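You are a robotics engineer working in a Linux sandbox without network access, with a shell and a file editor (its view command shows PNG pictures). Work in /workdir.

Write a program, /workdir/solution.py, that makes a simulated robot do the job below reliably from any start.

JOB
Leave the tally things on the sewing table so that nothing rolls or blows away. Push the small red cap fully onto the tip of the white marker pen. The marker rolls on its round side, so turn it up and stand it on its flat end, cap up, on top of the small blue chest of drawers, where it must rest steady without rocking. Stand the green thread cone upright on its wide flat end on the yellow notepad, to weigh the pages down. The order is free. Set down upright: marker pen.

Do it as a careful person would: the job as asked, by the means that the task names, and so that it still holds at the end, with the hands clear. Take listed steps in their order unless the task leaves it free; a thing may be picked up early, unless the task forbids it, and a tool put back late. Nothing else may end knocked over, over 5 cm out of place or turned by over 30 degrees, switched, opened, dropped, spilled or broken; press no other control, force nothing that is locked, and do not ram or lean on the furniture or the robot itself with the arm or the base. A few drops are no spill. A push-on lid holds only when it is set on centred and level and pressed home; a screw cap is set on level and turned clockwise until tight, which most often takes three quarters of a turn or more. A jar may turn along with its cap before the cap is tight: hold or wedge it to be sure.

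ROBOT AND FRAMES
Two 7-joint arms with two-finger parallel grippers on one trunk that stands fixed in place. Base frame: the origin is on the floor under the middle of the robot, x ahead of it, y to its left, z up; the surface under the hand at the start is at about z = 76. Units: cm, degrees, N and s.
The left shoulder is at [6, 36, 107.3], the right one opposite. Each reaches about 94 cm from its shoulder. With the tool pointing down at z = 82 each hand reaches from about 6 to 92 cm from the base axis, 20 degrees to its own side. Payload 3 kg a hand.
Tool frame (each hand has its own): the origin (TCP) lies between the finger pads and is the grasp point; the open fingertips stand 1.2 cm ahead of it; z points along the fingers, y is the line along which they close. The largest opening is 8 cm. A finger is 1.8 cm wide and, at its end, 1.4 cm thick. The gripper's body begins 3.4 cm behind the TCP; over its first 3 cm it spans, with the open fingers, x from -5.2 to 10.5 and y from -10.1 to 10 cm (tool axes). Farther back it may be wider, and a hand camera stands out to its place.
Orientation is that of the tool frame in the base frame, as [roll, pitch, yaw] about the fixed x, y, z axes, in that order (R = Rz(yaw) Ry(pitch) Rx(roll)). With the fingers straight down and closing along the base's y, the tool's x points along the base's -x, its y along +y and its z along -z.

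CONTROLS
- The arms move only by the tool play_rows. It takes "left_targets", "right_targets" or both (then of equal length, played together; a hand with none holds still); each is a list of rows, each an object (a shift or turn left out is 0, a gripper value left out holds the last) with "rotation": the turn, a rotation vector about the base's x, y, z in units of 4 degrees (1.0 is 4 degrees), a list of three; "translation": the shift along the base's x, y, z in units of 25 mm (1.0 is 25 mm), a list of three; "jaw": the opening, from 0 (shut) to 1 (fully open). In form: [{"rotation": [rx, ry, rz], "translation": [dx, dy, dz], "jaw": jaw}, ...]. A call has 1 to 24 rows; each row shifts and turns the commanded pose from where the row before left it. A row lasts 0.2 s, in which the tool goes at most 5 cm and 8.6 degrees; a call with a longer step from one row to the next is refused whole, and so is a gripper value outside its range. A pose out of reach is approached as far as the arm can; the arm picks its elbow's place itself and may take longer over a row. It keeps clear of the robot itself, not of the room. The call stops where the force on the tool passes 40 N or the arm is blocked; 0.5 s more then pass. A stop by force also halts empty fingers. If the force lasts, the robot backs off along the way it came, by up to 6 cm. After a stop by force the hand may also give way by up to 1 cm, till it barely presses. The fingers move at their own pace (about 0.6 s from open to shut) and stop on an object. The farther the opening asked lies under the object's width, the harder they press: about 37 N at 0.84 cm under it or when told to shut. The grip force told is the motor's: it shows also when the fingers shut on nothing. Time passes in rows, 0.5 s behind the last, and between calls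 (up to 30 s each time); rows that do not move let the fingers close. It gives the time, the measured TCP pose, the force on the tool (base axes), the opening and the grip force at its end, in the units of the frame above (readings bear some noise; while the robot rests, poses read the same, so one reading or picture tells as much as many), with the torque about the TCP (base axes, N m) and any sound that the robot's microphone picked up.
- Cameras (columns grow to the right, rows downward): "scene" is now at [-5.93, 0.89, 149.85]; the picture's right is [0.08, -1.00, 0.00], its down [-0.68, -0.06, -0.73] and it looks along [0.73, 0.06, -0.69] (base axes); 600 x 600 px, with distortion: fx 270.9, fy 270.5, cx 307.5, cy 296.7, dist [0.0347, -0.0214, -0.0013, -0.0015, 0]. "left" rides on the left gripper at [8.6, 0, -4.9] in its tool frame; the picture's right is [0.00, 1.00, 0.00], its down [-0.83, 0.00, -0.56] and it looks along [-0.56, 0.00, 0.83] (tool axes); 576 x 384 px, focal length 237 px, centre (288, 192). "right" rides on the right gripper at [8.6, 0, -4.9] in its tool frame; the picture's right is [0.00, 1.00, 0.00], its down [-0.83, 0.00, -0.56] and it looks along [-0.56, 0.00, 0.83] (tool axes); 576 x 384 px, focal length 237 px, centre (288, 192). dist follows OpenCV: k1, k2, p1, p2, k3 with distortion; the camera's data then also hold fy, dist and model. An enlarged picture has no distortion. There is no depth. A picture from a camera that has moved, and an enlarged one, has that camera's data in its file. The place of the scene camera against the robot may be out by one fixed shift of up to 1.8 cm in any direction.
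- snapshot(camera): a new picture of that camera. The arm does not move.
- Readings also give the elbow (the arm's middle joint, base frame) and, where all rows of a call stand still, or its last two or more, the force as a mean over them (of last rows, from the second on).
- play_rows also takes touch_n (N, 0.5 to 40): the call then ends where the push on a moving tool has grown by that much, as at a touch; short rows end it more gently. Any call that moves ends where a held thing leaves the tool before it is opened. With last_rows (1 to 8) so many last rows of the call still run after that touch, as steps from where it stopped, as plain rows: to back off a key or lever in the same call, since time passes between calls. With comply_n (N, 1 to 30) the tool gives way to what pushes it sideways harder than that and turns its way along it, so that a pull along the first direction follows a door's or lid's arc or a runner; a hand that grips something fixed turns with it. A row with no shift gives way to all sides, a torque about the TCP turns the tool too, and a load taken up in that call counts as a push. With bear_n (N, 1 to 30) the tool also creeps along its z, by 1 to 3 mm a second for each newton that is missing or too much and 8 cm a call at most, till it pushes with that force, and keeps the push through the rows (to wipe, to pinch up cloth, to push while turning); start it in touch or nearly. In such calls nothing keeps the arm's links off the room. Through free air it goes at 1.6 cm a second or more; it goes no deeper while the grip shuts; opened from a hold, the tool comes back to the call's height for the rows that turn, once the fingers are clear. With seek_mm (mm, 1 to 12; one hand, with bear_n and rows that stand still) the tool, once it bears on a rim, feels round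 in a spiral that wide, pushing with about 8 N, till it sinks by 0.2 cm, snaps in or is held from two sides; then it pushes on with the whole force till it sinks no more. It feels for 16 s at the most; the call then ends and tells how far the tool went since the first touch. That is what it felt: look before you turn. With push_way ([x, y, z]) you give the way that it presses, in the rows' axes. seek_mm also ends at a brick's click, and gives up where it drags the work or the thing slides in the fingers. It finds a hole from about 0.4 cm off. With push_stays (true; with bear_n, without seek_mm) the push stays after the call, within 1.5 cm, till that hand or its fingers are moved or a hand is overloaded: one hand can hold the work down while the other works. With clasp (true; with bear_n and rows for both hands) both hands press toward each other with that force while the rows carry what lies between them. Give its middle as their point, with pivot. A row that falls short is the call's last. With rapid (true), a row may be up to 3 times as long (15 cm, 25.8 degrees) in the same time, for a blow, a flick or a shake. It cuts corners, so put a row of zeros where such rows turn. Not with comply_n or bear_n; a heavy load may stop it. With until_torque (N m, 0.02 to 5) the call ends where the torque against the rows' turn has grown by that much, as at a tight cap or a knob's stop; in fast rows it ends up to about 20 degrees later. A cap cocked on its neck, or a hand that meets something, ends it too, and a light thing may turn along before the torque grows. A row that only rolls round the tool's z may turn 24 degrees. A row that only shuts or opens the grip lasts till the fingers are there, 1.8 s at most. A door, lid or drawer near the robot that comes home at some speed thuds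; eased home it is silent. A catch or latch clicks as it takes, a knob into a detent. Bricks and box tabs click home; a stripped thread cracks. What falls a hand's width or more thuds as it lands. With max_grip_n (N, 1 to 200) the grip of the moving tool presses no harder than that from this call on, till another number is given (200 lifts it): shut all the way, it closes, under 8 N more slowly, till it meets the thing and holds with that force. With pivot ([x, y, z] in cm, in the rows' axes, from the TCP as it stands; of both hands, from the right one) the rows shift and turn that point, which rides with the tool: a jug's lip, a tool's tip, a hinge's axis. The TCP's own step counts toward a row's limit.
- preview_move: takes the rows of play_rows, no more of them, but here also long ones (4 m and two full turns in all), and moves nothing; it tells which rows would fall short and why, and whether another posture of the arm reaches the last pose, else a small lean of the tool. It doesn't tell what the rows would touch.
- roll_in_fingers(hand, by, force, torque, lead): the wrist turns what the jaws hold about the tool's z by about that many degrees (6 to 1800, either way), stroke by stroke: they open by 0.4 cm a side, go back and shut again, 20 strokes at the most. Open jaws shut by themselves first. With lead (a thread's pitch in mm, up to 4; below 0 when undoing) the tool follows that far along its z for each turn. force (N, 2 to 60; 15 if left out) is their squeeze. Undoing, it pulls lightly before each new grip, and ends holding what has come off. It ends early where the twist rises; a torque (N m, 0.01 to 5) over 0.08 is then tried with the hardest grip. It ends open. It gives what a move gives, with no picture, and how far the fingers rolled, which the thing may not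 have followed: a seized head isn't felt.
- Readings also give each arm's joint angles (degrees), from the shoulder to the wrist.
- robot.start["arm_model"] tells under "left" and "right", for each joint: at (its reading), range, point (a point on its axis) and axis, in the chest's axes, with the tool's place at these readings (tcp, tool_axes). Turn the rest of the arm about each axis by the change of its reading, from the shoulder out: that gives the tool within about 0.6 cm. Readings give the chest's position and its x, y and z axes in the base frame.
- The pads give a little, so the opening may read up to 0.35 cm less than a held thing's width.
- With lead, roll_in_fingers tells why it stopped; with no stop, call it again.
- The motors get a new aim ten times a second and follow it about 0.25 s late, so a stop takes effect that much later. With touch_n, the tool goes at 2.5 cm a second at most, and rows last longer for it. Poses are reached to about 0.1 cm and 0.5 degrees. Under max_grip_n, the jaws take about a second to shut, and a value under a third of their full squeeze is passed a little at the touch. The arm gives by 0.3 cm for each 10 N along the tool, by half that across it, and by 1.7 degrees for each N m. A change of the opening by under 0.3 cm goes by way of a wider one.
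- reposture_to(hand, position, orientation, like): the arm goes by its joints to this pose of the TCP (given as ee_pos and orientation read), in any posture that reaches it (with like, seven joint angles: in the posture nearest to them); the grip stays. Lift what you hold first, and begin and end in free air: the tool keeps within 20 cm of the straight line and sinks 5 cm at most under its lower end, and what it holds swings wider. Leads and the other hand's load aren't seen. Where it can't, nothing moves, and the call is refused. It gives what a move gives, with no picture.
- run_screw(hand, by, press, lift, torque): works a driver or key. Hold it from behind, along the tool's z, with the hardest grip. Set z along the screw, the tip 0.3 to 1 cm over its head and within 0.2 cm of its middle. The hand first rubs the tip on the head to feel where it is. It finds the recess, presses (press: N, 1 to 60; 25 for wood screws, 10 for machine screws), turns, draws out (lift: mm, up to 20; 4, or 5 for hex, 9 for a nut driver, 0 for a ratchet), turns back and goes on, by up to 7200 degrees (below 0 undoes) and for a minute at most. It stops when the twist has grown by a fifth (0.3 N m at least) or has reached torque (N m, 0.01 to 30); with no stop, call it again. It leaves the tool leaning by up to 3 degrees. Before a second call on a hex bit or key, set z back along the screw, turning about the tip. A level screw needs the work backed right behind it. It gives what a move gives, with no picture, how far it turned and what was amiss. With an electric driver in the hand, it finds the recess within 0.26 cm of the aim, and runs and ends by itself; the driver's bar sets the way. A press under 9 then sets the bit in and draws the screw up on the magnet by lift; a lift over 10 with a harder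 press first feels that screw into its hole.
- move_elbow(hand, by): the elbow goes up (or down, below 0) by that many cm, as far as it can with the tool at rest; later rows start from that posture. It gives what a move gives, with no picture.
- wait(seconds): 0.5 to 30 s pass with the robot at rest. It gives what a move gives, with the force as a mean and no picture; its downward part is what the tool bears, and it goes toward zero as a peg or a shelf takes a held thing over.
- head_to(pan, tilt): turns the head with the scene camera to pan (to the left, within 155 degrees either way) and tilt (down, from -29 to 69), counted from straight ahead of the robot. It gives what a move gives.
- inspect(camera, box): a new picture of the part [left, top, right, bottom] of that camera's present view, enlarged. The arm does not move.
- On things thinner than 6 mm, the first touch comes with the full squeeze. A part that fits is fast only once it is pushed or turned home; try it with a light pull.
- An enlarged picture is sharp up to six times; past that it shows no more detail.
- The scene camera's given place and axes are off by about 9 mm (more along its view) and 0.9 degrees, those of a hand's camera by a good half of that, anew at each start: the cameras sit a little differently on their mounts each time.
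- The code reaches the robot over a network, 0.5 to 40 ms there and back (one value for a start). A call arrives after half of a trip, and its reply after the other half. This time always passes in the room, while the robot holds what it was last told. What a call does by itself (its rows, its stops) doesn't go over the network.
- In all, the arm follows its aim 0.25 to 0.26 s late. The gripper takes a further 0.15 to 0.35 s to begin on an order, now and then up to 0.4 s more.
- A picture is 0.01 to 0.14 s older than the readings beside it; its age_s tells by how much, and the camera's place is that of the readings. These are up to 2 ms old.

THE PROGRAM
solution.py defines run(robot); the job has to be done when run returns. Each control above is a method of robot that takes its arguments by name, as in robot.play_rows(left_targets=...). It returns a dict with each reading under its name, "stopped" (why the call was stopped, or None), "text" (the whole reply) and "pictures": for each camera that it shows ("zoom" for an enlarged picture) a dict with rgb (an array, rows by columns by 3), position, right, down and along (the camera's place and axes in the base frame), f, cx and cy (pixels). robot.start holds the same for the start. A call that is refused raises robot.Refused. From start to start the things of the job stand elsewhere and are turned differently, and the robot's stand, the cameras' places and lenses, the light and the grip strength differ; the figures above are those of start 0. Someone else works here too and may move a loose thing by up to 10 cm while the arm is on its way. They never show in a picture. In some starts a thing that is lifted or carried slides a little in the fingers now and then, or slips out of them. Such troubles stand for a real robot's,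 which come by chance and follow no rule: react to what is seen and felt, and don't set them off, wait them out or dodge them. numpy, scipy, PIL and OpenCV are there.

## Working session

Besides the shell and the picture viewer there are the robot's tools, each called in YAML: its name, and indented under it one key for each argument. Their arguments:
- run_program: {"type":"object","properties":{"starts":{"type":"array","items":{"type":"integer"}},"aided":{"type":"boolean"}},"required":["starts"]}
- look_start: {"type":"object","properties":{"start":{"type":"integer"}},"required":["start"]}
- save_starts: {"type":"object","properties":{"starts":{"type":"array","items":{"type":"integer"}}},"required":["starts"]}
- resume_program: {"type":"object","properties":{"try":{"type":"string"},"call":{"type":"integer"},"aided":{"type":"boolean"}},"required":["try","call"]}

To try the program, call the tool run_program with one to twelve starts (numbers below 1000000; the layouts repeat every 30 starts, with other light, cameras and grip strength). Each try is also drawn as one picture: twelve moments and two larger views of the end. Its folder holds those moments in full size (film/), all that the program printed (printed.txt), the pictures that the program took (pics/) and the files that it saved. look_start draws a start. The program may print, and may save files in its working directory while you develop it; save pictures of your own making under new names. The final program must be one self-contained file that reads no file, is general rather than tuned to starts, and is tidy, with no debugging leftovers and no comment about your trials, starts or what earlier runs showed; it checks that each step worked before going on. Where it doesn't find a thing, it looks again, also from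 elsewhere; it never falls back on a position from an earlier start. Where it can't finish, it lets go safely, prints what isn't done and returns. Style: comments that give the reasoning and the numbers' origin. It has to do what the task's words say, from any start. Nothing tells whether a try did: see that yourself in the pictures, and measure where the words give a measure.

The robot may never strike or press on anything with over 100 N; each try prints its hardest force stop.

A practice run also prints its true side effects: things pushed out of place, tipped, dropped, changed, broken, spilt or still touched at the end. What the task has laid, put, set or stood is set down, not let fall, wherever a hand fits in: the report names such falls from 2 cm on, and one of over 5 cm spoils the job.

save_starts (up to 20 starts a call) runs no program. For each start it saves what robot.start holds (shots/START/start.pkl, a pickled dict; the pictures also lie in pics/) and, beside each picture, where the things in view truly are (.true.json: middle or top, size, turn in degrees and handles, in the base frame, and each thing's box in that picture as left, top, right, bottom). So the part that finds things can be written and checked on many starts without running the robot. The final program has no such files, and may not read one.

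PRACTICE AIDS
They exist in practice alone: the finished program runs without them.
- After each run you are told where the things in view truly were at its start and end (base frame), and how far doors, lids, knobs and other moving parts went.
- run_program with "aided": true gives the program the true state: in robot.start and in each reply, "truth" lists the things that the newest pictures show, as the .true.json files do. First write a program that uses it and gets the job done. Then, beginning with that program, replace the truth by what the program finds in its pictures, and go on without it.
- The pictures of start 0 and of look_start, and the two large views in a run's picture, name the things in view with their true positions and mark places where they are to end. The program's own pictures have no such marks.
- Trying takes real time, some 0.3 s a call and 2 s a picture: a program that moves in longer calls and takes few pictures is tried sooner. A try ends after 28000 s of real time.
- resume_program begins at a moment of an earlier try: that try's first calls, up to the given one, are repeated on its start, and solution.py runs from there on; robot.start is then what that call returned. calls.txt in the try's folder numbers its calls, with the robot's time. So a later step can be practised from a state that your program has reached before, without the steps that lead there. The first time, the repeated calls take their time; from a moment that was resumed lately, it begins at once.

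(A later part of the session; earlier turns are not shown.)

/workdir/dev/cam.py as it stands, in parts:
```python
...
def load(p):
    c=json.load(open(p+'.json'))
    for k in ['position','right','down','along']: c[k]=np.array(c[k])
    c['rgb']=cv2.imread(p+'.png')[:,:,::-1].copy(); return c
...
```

View /workdir/pics/m.png

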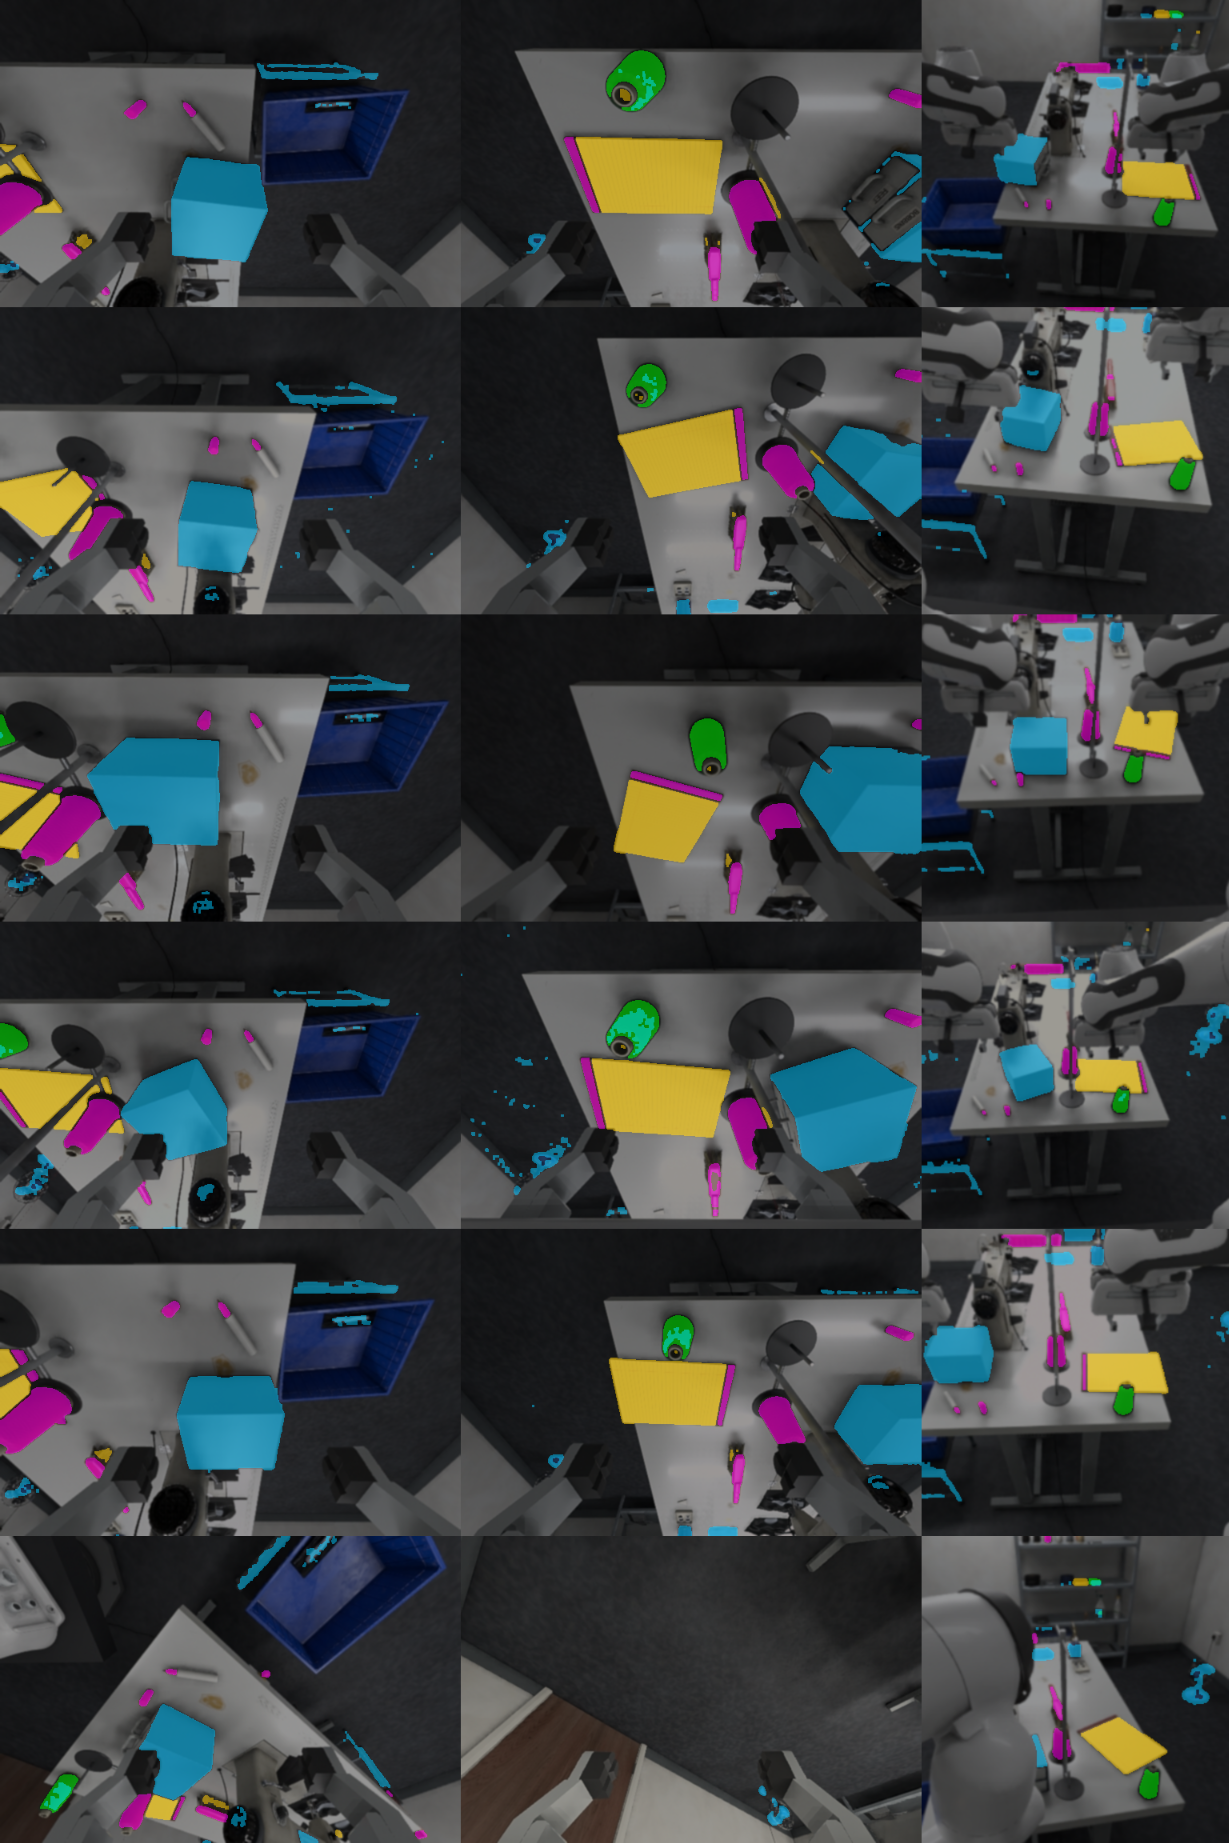

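```bash
cd /workdir && ls && ls dev src runs && cat src/a_head.py && cat src/b_vision.py
```

```text
dev
pics
runs
shots
solution.py
src
start0
summ.py
dev:
base.py
cam.py
kin.py
mont.py
t.py
t1.py
tv.py

runs:
002_start1
004_start0
005_start0
006_start0
007_start0
008_start0
009_start0
010_start0
011_start0
012_start0
013_start0
014_start0

src:
a_head.py
b_vision.py
"""Cap the marker, stand it on the chest of drawers, and stand the green cone on the notepad.

One hand stands the marker on the chest and then pushes the cap onto it from above, so the job
also works where only one arm reaches that side of the table.  Things are found by fitting their
outlines to the pictures; every move is first played on a model of the arm and checked against a
model of the table.  Units: cm, degrees, N.  A pose is a 4 x 4 matrix in the base frame.
"""
import itertools

import cv2
import numpy as np
from scipy.ndimage import map_coordinates
from scipy.optimize import least_squares
from scipy.spatial.transform import Rotation

TABLE_Z = 76.0                      # given with the robot
TABLE_WIDTH = 80.0                  # this and all sizes below are measured in the cameras' pictures
CHEST_SIZE = (16.0, 18.0, 12.2)     # the drawers pull out along the first of these
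PAD_SIZE = (21.0, 27.5, 0.8)        # the yellow page, without its red binding
BARREL_TOP, NECK_TOP = 8.7, 11.27   # marker: heights of the two steps over its flat end
UP = np.array([0.0, 0.0, 1.0])


class Setback(Exception):
    """A step went wrong in a way that a fresh look and another try may mend."""


# ---------------------------------------------------------------- geometry

def unit(v):
    return np.asarray(v, float) / np.linalg.norm(v)


def level(heading):
    """The horizontal unit vector of a heading."""
    return np.array([np.cos(np.radians(heading)), np.sin(np.radians(heading)), 0.0])


def heading_of(v):
    return float(np.degrees(np.arctan2(v[1], v[0])))


def angle_between(a, b):
    return float(np.degrees(np.arccos(np.clip(unit(a) @ unit(b), -1, 1))))


def make_pose(position=(0, 0, 0), turn=(0, 0, 0)):
    """The pose at a position, turned by a rotation vector."""
    pose = np.eye(4)
    pose[:3, :3] = Rotation.from_rotvec(turn, degrees=True).as_matrix()
    pose[:3, 3] = position
    return pose


def shifted(pose, by):
    return make_pose(by) @ pose


def turned(pose, turn, about):
    return make_pose(about, turn) @ make_pose(-np.asarray(about)) @ pose


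def apply(pose, points):
    return np.asarray(points, float) @ pose[:3, :3].T + pose[:3, 3]


def tool_pose(position, heading, tilt):
    """Fingers down and camera behind, then tilted so that the fingers point towards the heading."""
    down = make_pose(turn=(0, 180 - tilt, 0))
    return make_pose(position, heading * UP) @ down


# ---------------------------------------------------------------- the things' shapes

def lathe(*profile):
    """Points round a convex turned part, from its (height, radius) pairs."""
    a = np.linspace(0, 2 * np.pi, 40, endpoint=False)
    return np.vstack([np.c_[r * np.cos(a), r * np.sin(a), np.full_like(a, z)] for z, r in profile])


def cuboid(size, foot=(0, 0, 0)):
    corners = itertools.product((-0.5, 0.5), (-0.5, 0.5), (0, 1))
    return np.array(list(corners)) * size + foot


class Shape:
    """A thing in its own frame: the origin under its foot, z upwards when it stands.

    Only its coloured convex parts are listed, since white does not show against the table.
    """

    def __init__(self, name, colour, parts, length=0.0, radius=0.0, grip_at=0.0, grip_width=0.0,
                 slant=0.0):
        self.name, self.colour, self.parts = name, colour, parts
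        self.length, self.radius = length, radius
        self.grip_at, self.grip_width = grip_at, grip_width
        self.slant = slant          # how far the axis dips when the thing lies on its side
        points = np.vstack(parts)
        self.middle = UP * (points[:, 2].min() + points[:, 2].max()) / 2
        self.reach = np.linalg.norm(points - self.middle, axis=1).max()

    def resting(self, place, floor, heading, lying):
        """The pose on a level floor with the coloured middle over a place."""
        pose = make_pose(turn=heading * UP)
        if lying:
            pose = pose @ make_pose(turn=(0, 90 + self.slant, 0))
        foot_z = floor + (self.radius if lying else 0.0)
        offset = apply(pose, self.middle)
        return shifted(pose, (place[0] - offset[0], place[1] - offset[1], foot_z))


MARKER = Shape("marker", "red",
               [lathe((BARREL_TOP, 0.6), (10.9, 0.6), (NECK_TOP, 0.33)),
                lathe((NECK_TOP, 0.2), (11.9, 0.2), (12.2, 0.02))],
               length=12.2, radius=0.9, grip_at=6.2, grip_width=1.8)
CAP = Shape("cap", "red", [lathe((0, 0.9), (4.7, 0.9)), cuboid((0.45, 0.45, 3.4), (1.075, 0, 1.1))],
            length=4.7, radius=0.9, grip_at=3.5, grip_width=1.8)
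CONE = Shape("cone", "green", [lathe((0.2, 3.4), (9.9, 2.6), (10.4, 2.2))],
             length=12.0, radius=3.4, grip_at=8.8, grip_width=5.4, slant=4.7)
CHEST = Shape("chest", "blue", [cuboid(CHEST_SIZE)])
PAD = Shape("pad", "yellow", [cuboid(PAD_SIZE)])


# ---------------------------------------------------------------- pictures

class Camera:
    """What is learnt about one camera: its colour cast and how it sits on its mount."""

    def __init__(self, picture):
        # The brighter half of any wide view is table, wall and robot, all of them neutral grey.
        pixels = picture["rgb"].reshape(-1, 3).astype(float)
        bright = pixels[(pixels.min(1) > np.median(pixels.min(1))) & (pixels.max(1) < 250)]
        self.gain = np.median(bright.mean(1, keepdims=True) / bright, axis=0)
        self.mount = np.zeros(6)    # shift and turn from the reported pose, in the camera's axes
        self.calibrated = False


class View:
    """A picture without distortion and colour cast, and the camera that took it."""

    def __init__(self, picture, camera):
        self.camera, self.f = camera, picture["f"]
        self.centre = np.array([picture["cx"], picture["cy"]]) - 0.5    # to whole-pixel indices
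        rgb = np.ascontiguousarray(picture["rgb"])
        if "dist" in picture:
            matrix = np.array([[self.f, 0, self.centre[0]], [0, self.f, self.centre[1]], [0, 0, 1]])
            rgb = cv2.undistort(rgb, matrix, np.asarray(picture["dist"], float))
        self.rgb = cv2.GaussianBlur(rgb * camera.gain, (0, 0), 0.8)
        self.size = np.array(rgb.shape[1::-1])
        self.reported = np.eye(4)
        self.reported[:3] = np.transpose([picture[k] for k in ("right", "down", "along", "position")])
        self.masks = {}

    def pose(self):
        return self.reported @ make_pose(self.camera.mount[:3], self.camera.mount[3:])

    def project(self, points):
        """Pixels and depths of points; what lies behind the lens lands far outside the picture."""
        pose = self.pose()
        local = (np.asarray(points, float) - pose[:3, 3]) @ pose[:3, :3]
        depth = np.maximum(local[..., 2], 0.5)
        return self.centre + self.f * local[..., :2] / depth[..., None], depth

    def shows(self, pixels):
        return np.all((pixels >= 0) & (pixels <= self.size - 1), axis=-1)

    def at_height(self, pixel, z):
        """Where a pixel's ray meets a level, or None if it does not."""
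        pose = self.pose()
        ray = pose[:3, :3] @ np.append((pixel - self.centre) / self.f, 1)
        along = (z - pose[2, 3]) / ray[2]
        return pose[:3, 3] + along * ray if along > 0 else None

    def mask(self, colour):
        """Colours are told by ratios of the channels, which shade leaves alone.

        The limits lie about midway between a thing under glare and its nearest look-alike: the
        brown door and the stain for red and yellow, the floor and the vivid crate for blue.
        """
        if colour not in self.masks:
            r, g, b = np.moveaxis(self.rgb, 2, 0)
            if colour == "red":
                mask = (r - g > 0.12 * (r + g) + 3) & (b > g - 0.07 * r) & (r - b > 0.6 * (r - g))
            elif colour == "green":
                mask = (g - r > 0.1 * (g + r) + 2) & (g - b > 0.3 * (g - r))
            elif colour == "yellow":
                mask = (g - b > 0.08 * (g + b) + 4) & (abs(r - g) < 0.45 * (g - b))
            else:
                mask = (b - r > 0.035 * (b + r) + 4) & (b < 2.6 * r) & (g - r > 0.25 * (b - r))
            kernel = np.ones((3, 3), np.uint8)
            mask = cv2.morphologyEx(mask.astype(np.uint8), cv2.MORPH_CLOSE, kernel)
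            self.masks[colour] = cv2.morphologyEx(mask, cv2.MORPH_OPEN, kernel)
        return self.masks[colour]

    def blobs(self, colour):
        """Centre and area of each patch of a colour, the largest first."""
        _, _, stats, centres = cv2.connectedComponentsWithStats(self.mask(colour))
        return sorted(zip(centres[1:], stats[1:, cv2.CC_STAT_AREA]), key=lambda blob: -blob[1])[:12]

    def hulls(self, shape, pose):
        """The outline of each part of a thing, as a convex polygon of pixels."""
        for part in shape.parts:
            pixels = self.project(apply(pose, part))[0]
            yield pixels[cv2.convexHull(pixels.astype(np.float32), returnPoints=False)[:, 0]]

    def drawn(self, shape, pose):
        mask = np.zeros(self.rgb.shape[:2], np.uint8)
        for hull in self.hulls(shape, pose):
            cv2.fillConvexPoly(mask, np.rint(hull * 16).astype(np.int32), 1, shift=4)
        return mask

    def patch(self, shape, pose, slack):
        """The patches of a thing's colour that it would touch at a pose, within some cm."""
        _, depth = self.project(apply(pose, shape.middle))
        away = cv2.distanceTransform(1 - self.drawn(shape, pose), cv2.DIST_L2, 3)
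        _, labels = cv2.connectedComponents(self.mask(shape.colour))
        touched = np.unique(labels[away <= slack * self.f / depth])
        return np.isin(labels, touched[touched > 0]).astype(np.uint8)

    def overlap(self, shape, pose):
        """Intersection over union of a thing's outline and the patch under it: 1 is a match."""
        drawn, patch = self.drawn(shape, pose), self.patch(shape, pose, 0)
        return (drawn & patch).sum() / max((drawn | patch).sum(), 1)

    def edge(self, patch):
        """Up to 160 points of a patch's outline, each moved to the steepest change of colour.

        A threshold alone would misplace the edge by a pixel against light or dark ground, which
        matters where distance is judged from width.
        """
        contours, _ = cv2.findContours(patch, cv2.RETR_EXTERNAL, cv2.CHAIN_APPROX_NONE)
        if not contours:
            return np.zeros((0, 2))
        points = np.vstack([c[:, 0] for c in contours])
        points = points[np.all((points > 3) & (points < self.size - 4), axis=1)]
        points = points[::len(points) // 160 + 1]
        slope_v, slope_u = np.gradient(cv2.GaussianBlur(patch.astype(float), (0, 0), 2))
        normals = np.c_[slope_u[points[:, 1], points[:, 0]], slope_v[points[:, 1], points[:, 0]]]
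        normals /= np.linalg.norm(normals, axis=1, keepdims=True) + 1e-9
        steps = np.arange(-4, 4.1, 0.5)
        line = points[:, None] + steps[:, None] * normals[:, None]
        colours = np.stack([map_coordinates(self.rgb[..., c], (line[..., 1], line[..., 0]), order=1,
                                            mode="nearest") for c in range(3)], axis=-1)
        change = np.linalg.norm(np.gradient(colours, axis=1), axis=-1)
        weight = np.maximum(change - 0.6 * change.max(1, keepdims=True), 1e-9)
        return points + normals * (weight @ steps / weight.sum(1))[:, None]

    def misses(self, shape, pose, points):
        """How many pixels each point lies outside a thing's outline."""
        distances = []
        for hull in self.hulls(shape, pose):
            sides = np.roll(hull, -1, axis=0) - hull
            normals = sides[:, ::-1] * (1, -1) / (np.linalg.norm(sides, axis=1, keepdims=True) + 1e-9)
            distances.append((points @ normals.T - (hull * normals).sum(1)).max(1))
        return np.min(distances, axis=0)


# How far a fit may change a pose: shift along x, y, z; turn about x, y, z; spin about its own axis.
ON_SURFACE = (5, 5, 0, 0, 0, 60, 0)
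ROLLING = (5, 5, 0, 0, 0, 60, 90)
UPRIGHT = (2, 2, 1, 0, 0, 0, 0)
IN_HAND = (1, 1, 1, 5, 5, 5, 30)
MOUNT_SPREAD = (0.35, 0.35, 0.35, 0.35, 0.35, 0.35)     # the stated 5 mm and 0.5 degrees, per axis


def fit(shape, pose, views, freedom, slack=1.0, calibrate=False):
    """The pose near a guess whose outline suits the views best, and the worst view's overlap.

    With calibrate, the mount of the camera that took the views is fitted along with it.
    """
    edges = [view.edge(view.patch(shape, pose, slack)) for view in views]
    if min(len(edge) for edge in edges) < 12:
        return pose, 0.0
    free = np.flatnonzero(freedom)
    spread = np.r_[np.take(freedom, free), MOUNT_SPREAD if calibrate else ()]
    middle = apply(pose, shape.middle)

    def changed(x):
        change = np.zeros(7)
        change[free] = x[:len(free)]
        if calibrate:
            views[0].camera.mount = x[len(free):].copy()
        return shifted(turned(pose, change[3:6], middle), change[:3]) @ make_pose(turn=change[6] * UP)

    def residuals(x, tolerance):
        candidate = changed(x * spread)
        miss = np.concatenate([v.misses(shape, candidate, e) for v, e in zip(views, edges)])
        # Edges made by whatever hides part of the thing are outliers: the Cauchy loss drops them.
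        return np.r_[np.sign(miss) * tolerance * np.sqrt(np.log1p((miss / tolerance) ** 2)), 2 * x]

    x = np.zeros(len(spread))
    for tolerance in (12.0, 3.0, 1.0):
        x = least_squares(residuals, x, args=(tolerance,), ftol=1e-4, max_nfev=25).x
    pose = changed(x * spread)
    return pose, min(view.overlap(shape, pose) for view in views)


def fit_resting(shape, place, floor, views, slack=1.0):
    """The best way for a thing to stand or lie near a place, and its overlap."""
    tries = [(False, heading) for heading in {CAP: (0, 90, 180, 270), CHEST: (0, 45, 90, 135),
                                              PAD: (0, 45, 90, 135)}.get(shape, (0,))]
    if shape.radius:
        tries += [(True, heading) for heading in range(0, 360, 60)]
    found = []
    for lying, heading in tries:
        guess = shape.resting(place, floor, heading, lying)
        if lying and shape is CAP:      # a lying cap rolls until its clip is down at one side
            found += [fit(shape, guess @ make_pose(turn=spin * UP), views, ROLLING, slack)
                      for spin in (-70, 70)]
        else:
            found.append(fit(shape, guess, views, ON_SURFACE, slack))
    return max(found, key=lambda result: result[1])


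def find_table(views, covers, weights):
    """The table's frame: origin in the middle of its near edge, x into the table.

    The views are laid flat on the table's level, bright counting for the table and dark (the
    floor) against it; a pattern of the near edge and both sides is then slid and turned over that.
    """
    half = 150
    xs = np.arange(-half, half + 1.0)
    grid = np.stack([*np.meshgrid(xs, xs), np.full((len(xs), len(xs)), TABLE_Z)], axis=-1)
    evidence = np.zeros(grid.shape[:2], np.float32)
    for view, cover, weight in zip(views, covers, weights):
        pixels, depth = view.project(grid)
        u, v = np.moveaxis(np.clip(np.rint(pixels), 0, view.size - 1).astype(int), -1, 0)
        seen = view.shows(pixels) & (depth > 5) & (cover[v, u] == 0)
        light = view.rgb.min(2)[v, u]
        if seen.any():
            white = np.percentile(light[seen], 90)
            evidence += weight * seen * np.clip((light / white - 0.47) * 8, -1, 1)
    band, depth, side = 4, 50, int(TABLE_WIDTH / 2)
    pattern = -np.ones((2 * (side + band), depth + band), np.float32)
    pattern[band:-band, band:] = 1
    pattern[2 * band:-2 * band, 2 * band:] = 0
    origin = np.array([band - 0.5, band + side - 0.5])

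    def match(yaw):
        matrix = cv2.getRotationMatrix2D((half, half), yaw, 1)
        scores = cv2.matchTemplate(cv2.warpAffine(evidence, matrix, evidence.shape), pattern, cv2.TM_CCORR)
        scores[:, :half] = scores[:, half + 90:] = 0    # the near edge is ahead and within reach
        _, score, _, corner = cv2.minMaxLoc(scores)
        return score, yaw, np.array(corner) + origin - half

    rough = max(match(yaw) for yaw in range(-100, 101, 2))[1]
    _, yaw, place = max(match(yaw) for yaw in rough + np.arange(-2, 2.1, 0.5))
    return make_pose(turn=yaw * UP) @ make_pose((*place, TABLE_Z))
```

```bash
cd /workdir && cat dev/base.py dev/kin.py dev/tv.py dev/t1.py dev/mont.py; cat solution.py | tail -60; nproc; free -g
```

```text
import numpy as np, cv2, pickle
from scipy.spatial.transform import Rotation as Rot
def pose(r,h):
    return np.array(r[h+'_ee_pos'],float), Rot.from_euler('xyz',r[h+'_orientation'],degrees=True).as_matrix()
class B:
    def __init__(s,robot): s.robot=robot; s.r=robot.start
    def go(s,h,p=None,R=None,jaw=None,step=3.0,turn=7.0,**kw):
        p0,R0=pose(s.r,h)
        d=np.zeros(3) if p is None else np.array(p,float)-p0
        w=np.zeros(3) if R is None else np.degrees(Rot.from_matrix(R@R0.T).as_rotvec())
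        n=max(1,int(np.ceil(max(np.linalg.norm(d)/step,np.linalg.norm(w)/turn))))
        row={'translation':list(d/n/2.5),'rotation':list(w/n/4)}
        if jaw is not None: row['jaw']=jaw
        while n>0:
            k=min(n,24); n-=k
            s.r=s.robot.play_rows(**{h+'_targets':[row]*k},**kw)
            if s.r['stopped']: print('STOP',s.r['stopped']); break
        return s.r
def down(yaw=0,tilt=0):
    return (Rot.from_euler('z',yaw,degrees=True)*Rot.from_euler('y',-tilt,degrees=True)).as_matrix()@np.diag([-1.,1,-1])
import numpy as np, pickle
from scipy.spatial.transform import Rotation as Rot
def rot(a,t):
    K=np.array([[0,-a[2],a[1]],[a[2],0,-a[0]],[-a[1],a[0],0]]);return np.eye(3)+np.sin(t)*K+(1-np.cos(t))*K@K
class Arm:
    def __init__(s,st,h):
        m=st['arm_model'][h]; s.at=np.radians(m['at']); s.lim=np.radians(m['range']); s.pt=np.array(m['point'])+st['chest position']; s.ax=np.array(m['axis']); s.ax/=np.linalg.norm(s.ax,axis=1)[:,None]
        s.tcp=np.array(m['tcp'])+st['chest position']; s.R=np.array(m['tool_axes']).T
    def fk(s,q):
        R=np.eye(3);t=np.zeros(3);P=[];A=[]
        for i in range(7):
            P.append(R@s.pt[i]+t);A.append(R@s.ax[i])
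            Ri=rot(s.ax[i],q[i]-s.at[i]); t=t+R@(s.pt[i]-Ri@s.pt[i]);R=R@Ri
        return R@s.tcp+t,R@s.R,np.array(P),np.array(A)
    def ik(s,q,p,Rt,n=30):
        q=q.copy()
        for _ in range(n):
            c,R,P,A=s.fk(q); e=np.r_[(p-c)/30,Rot.from_matrix(Rt@R.T).as_rotvec()]
            if np.linalg.norm(e)<1e-4: break
            J=np.vstack([np.cross(A,c-P).T/30,A.T]); dq=J.T@np.linalg.solve(J@J.T+1e-3*np.eye(6),e)
            q=np.clip(q+dq/max(1,abs(dq).max()/.3),*s.lim.T)
        return q,np.linalg.norm(e)
    def follow(s,q,p,Rt):
        c,R,_,_=s.fk(q); w=Rot.from_matrix(Rt@R.T).as_rotvec()
        for t in np.linspace(0,1,21)[1:]: q,e=s.ik(q,c+(p-c)*t,Rot.from_rotvec(w*t).as_matrix()@R)
        return q,e
import sys,json,pickle,time,glob
exec(open('src/a_head.py').read()+open('src/b_vision.py').read())
np.set_printoptions(precision=2,suppress=True,linewidth=200)
def truth(s):
    th={}
    for c in ['scene','left','right']:
        for t in json.load(open(f'shots/{s}/pics/000_{c}.true.json'))['things']: th[t['name']]=t
    return th
def views(s):
    st=pickle.load(open(f'shots/{s}/start.pkl','rb'))
    return st,{k:View(p,Camera(p)) for k,p in st['pictures'].items()}
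def loadv(p,cam):
    c=json.load(open(p+'.json')); c['rgb']=cv2.imread(p+'.png')[:,:,::-1].copy()
    return View(c,cam or Camera(c))
def overlay(v):
    im=v.rgb.copy()*.6
    for c,col in dict(red=(255,0,255),green=(0,255,0),yellow=(255,200,0),blue=(0,200,255)).items(): im[v.mask(c)>0]=im[v.mask(c)>0]*.6+np.array(col)*.5
    return np.clip(im,0,255).astype(np.uint8)
exec(open('dev/tv.py').read())
ims=[]
for s in range(30):
    st,V=views(s); th=truth(s); t0=time.time()
    cov=[]
    for k,v in V.items():
        m=np.zeros(v.rgb.shape[:2],np.uint8)
        if k!='scene': m[255:]=1
        cov.append(m)
    T=find_table(list(V.values()),cov,[.5 if k=='scene' else 1 for k in V])
    print(s,apply(np.linalg.inv(T),th['marker cap']['centre'])[:2],heading_of(T[:3,0]).__round__(1),end=' | ')
    if s in (0,3,5,8,12,14,16,22,26):
        ims.append(np.hstack([overlay(V['left']),overlay(V['right']),cv2.resize(overlay(V['scene'])[100:420,150:470],(384,384))]))
cv2.imwrite('pics/m.png',cv2.resize(np.vstack(ims[:6]),None,fx=.8,fy=.8)[:,:,::-1])
import sys
from PIL import Image
out,cols,w=sys.argv[1],int(sys.argv[2]),int(sys.argv[3]); fs=sys.argv[4:]
ims=[Image.open(f).convert('RGB') for f in fs]
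ims=[m.resize((w,int(m.height*w/m.width)),Image.LANCZOS) for m in ims]
rows=[ims[i:i+cols] for i in range(0,len(ims),cols)]
W=Image.new('RGB',(cols*w,sum(max(m.height for m in r) for r in rows))); y=0
for r in rows:
    for i,m in enumerate(r): W.paste(m,(i*w,y))
    y+=max(m.height for m in r)
W.save(out)
import numpy as np, cv2, pickle
from scipy.spatial.transform import Rotation as Rot
def pose(r,h):
    return np.array(r[h+'_ee_pos'],float), Rot.from_euler('xyz',r[h+'_orientation'],degrees=True).as_matrix()
class B:
    def __init__(s,robot): s.robot=robot; s.r=robot.start
    def go(s,h,p=None,R=None,jaw=None,step=3.0,turn=7.0,**kw):
        p0,R0=pose(s.r,h)
        d=np.zeros(3) if p is None else np.array(p,float)-p0
        w=np.zeros(3) if R is None else np.degrees(Rot.from_matrix(R@R0.T).as_rotvec())
        n=max(1,int(np.ceil(max(np.linalg.norm(d)/step,np.linalg.norm(w)/turn))))
        row={'translation':list(d/n/2.5),'rotation':list(w/n/4)}
        if jaw is not None: row['jaw']=jaw
        while n>0:
            k=min(n,24); n-=k
            s.r=s.robot.play_rows(**{h+'_targets':[row]*k},**kw)
            if s.r['stopped']: print('STOP',s.r['stopped']); break
        return s.r
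def down(yaw=0,tilt=0):
    return (Rot.from_euler('z',yaw,degrees=True)*Rot.from_euler('y',-tilt,degrees=True)).as_matrix()@np.diag([-1.,1,-1])
def run(robot):
    b=B(robot)
    def zoom(h,P,k):
        c=robot.snapshot(camera=h)['pictures'][h]; d=np.array(P)-c['position']; z=d@c['along']
        u,v=c['cx']+c['f']*(d@c['right'])/z,c['cy']+c['f']*(d@c['down'])/z
        w,hh=288/k,192/k; u=np.clip(u,w,576-w); v=np.clip(v,hh,384-hh)
        robot.inspect(camera=h,box=[int(u-w),int(v-hh),int(u+w),int(v+hh)])
    cap=np.array([58,14.8,78.3]); cone=np.array([54.9,-26.2,82])
    for yaw,tilt,dist in [(0,0,12),(-40,10,14),(40,10,14),(0,30,12)]:
        R=down(yaw,tilt); b.go('left',cap-R[:,2]*dist,R); zoom('left',cap,3)
    b.go('left',[52,26,90],down(30,10)); zoom('left',[58,23,77],4)
    b.go('left',[55,40,110],down(0,0)); b.go('left',[88,50,108],down(-70,50)); robot.snapshot(camera='left')
    b.go('left',[60,50,108],down(-40,50)); robot.snapshot(camera='left')
    b.go('left',[42,10,108],down(0,0))
    for yaw,tilt,dist in [(0,0,16),(-40,10,16),(40,10,16),(0,40,14)]:
        R=down(yaw,tilt); b.go('right',cone-R[:,2]*dist+[0,0,3],R); zoom('right',cone,1.5)
    b.go('right',[45,-40,115],down(30,30)); b.go('right',[62,-45,122],down(75,100)); robot.snapshot(camera='right')
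    b.go('right',[45,-25,122],down(45,100)); robot.snapshot(camera='right')
    b.go('right',[42,-22,118],down(90,80)); robot.snapshot(camera='right')
    b.go('left',None,down(-90,0)); robot.snapshot(camera='right')
2
               total        used        free      shared  buff/cache   available
Mem:               3           0           3           0           0           3
Swap:              0           0           0
```

View /workdir/start0/pics/000_scene.png

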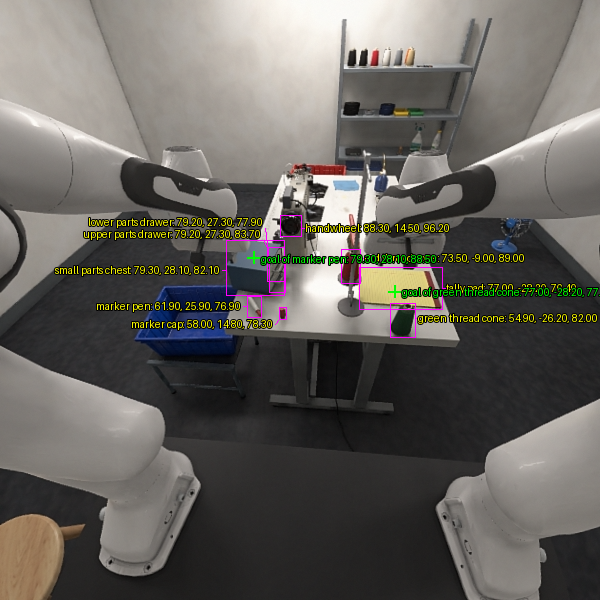

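```bash
cd /workdir && ls runs/014_start0/pics | grep png | tr '\n' ' '; cat runs/014_start0/calls.txt | cut -c1-120 | head -50; python3 -c "
import json
for t in json.load(open('shots/0/pics/000_scene.true.json'))['things']: print(t)
"; python3 dev/mont.py pics/m.png 4 400 runs/014_start0/pics/*zoom.png
```

```text
000_left.png 000_right.png 000_scene.png 002_left.png 003_zoom.png 005_left.png 006_zoom.png 009_left.png 010_zoom.png 012_left.png 013_zoom.png 015_left.png 016_zoom.png 020_left.png 023_left.png 026_right.png 027_zoom.png 030_right.png 031_zoom.png 033_right.png 034_zoom.png 037_right.png 038_zoom.png 042_right.png 044_right.png 046_right.png 049_right.png 1 2.2 s play_rows
2 2.3 s snapshot
3 2.3 s inspect
4 4.0 s play_rows
5 4.1 s snapshot
6 4.1 s inspect
7 7.0 s play_rows
8 7.1 s snapshot
9 7.1 s inspect
10 9.1 s play_rows
11 9.2 s snapshot
12 9.2 s inspect
13 10.9 s play_rows
14 11.0 s snapshot
15 11.0 s inspect
16 13.3 s play_rows
17 16.6 s play_rows
18 16.6 s snapshot
19 20.1 s play_rows
20 20.1 s snapshot
21 23.7 s play_rows
22 24.8 s play_rows
23 24.8 s snapshot
24 24.8 s inspect
25 26.6 s play_rows
26 26.6 s snapshot
27 26.6 s inspect
28 29.6 s play_rows
29 29.6 s snapshot
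30 29.6 s inspect
31 31.8 s play_rows
32 31.8 s snapshot
33 31.8 s inspect
34 34.1 s play_rows
35 37.2 s play_rows
36 37.2 s snapshot
37 39.5 s play_rows
38 39.6 s snapshot
39 41.7 s play_rows
40 41.7 s snapshot
41 45.6 s play_rows
42 45.7 s snapshot
{'name': 'marker pen', 'centre': [61.9, 25.9, 76.9], 'size': [1.8, 1.8, 12.2], 'yaw': 124.0, 'tilt': 90, 'foot_top_z': [75.6, 78.1], 'box': [247, 296, 261, 317]}
{'name': 'small parts chest', 'centre': [79.3, 28.1, 82.1], 'size': [16.0, 18.0, 12.2], 'yaw': -99.0, 'tilt': 0, 'foot_top_z': [76.0, 88.2], 'box': [226, 240, 284, 295]}
{'name': 'green thread cone', 'centre': [54.9, -26.2, 82.0], 'size': [6.8, 6.8, 12.0], 'yaw': -90.0, 'tilt': 0, 'foot_top_z': [76.0, 88.0], 'box': [390, 303, 415, 337]}
{'name': 'tally pad', 'centre': [77.0, -28.2, 76.4], 'size': [21.0, 29.7, 0.8], 'yaw': 179.0, 'tilt': 0, 'foot_top_z': [76.0, 76.8], 'box': [359, 267, 442, 309]}
{'name': 'red thread cone', 'centre': [73.5, -9.0, 89.0], 'size': [6.8, 6.8, 12.0], 'yaw': 180.0, 'tilt': 0, 'foot_top_z': [83.0, 95.0], 'box': [341, 249, 360, 283]}
{'name': 'marker cap', 'centre': [58.0, 14.8, 78.3], 'size': [1.8, 2.2, 4.7], 'yaw': 180.0, 'tilt': 0, 'foot_top_z': [76.0, 80.7], 'box': [279, 307, 286, 319]}
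{'name': 'upper parts drawer', 'centre': [79.2, 27.3, 83.7], 'handles': [[77.6, 17.9, 83.8]], 'moves': 'slides', 'axis': [-0.16, -0.99, 0.0], 'now': 0.0, 'shut_open': [0.0, 11.0], 'box': [267, 247, 284, 281]}
{'name': 'lower parts drawer', 'centre': [79.2, 27.3, 77.9], 'handles': [[77.6, 17.9, 78.0]], 'moves': 'slides', 'axis': [-0.16, -0.99, 0.0], 'now': 0.0, 'shut_open': [0.0, 11.0], 'box': [269, 259, 285, 292]}
{'name': 'handwheel', 'centre': [88.3, 14.5, 96.2], 'handles': [[87.8, 14.5, 96.2]], 'moves': 'turns', 'axis': [-1.0, 0.0, 0.0], 'pivot': [88.0, 14.5, 96.2], 'now': 0.0, 'shut_open': [0.0, 360.0], 'box': [280, 215, 301, 236]}
{'name': 'stitch length dial', 'centre': [96.5, 20.6, 92.8], 'handles': [[96.5, 20.7, 92.8]], 'moves': 'turns', 'axis': [0.0, -1.0, 0.0], 'pivot': [96.5, 20.7, 92.8], 'now': -15.0, 'shut_open': [-105.0, 105.0]}
```

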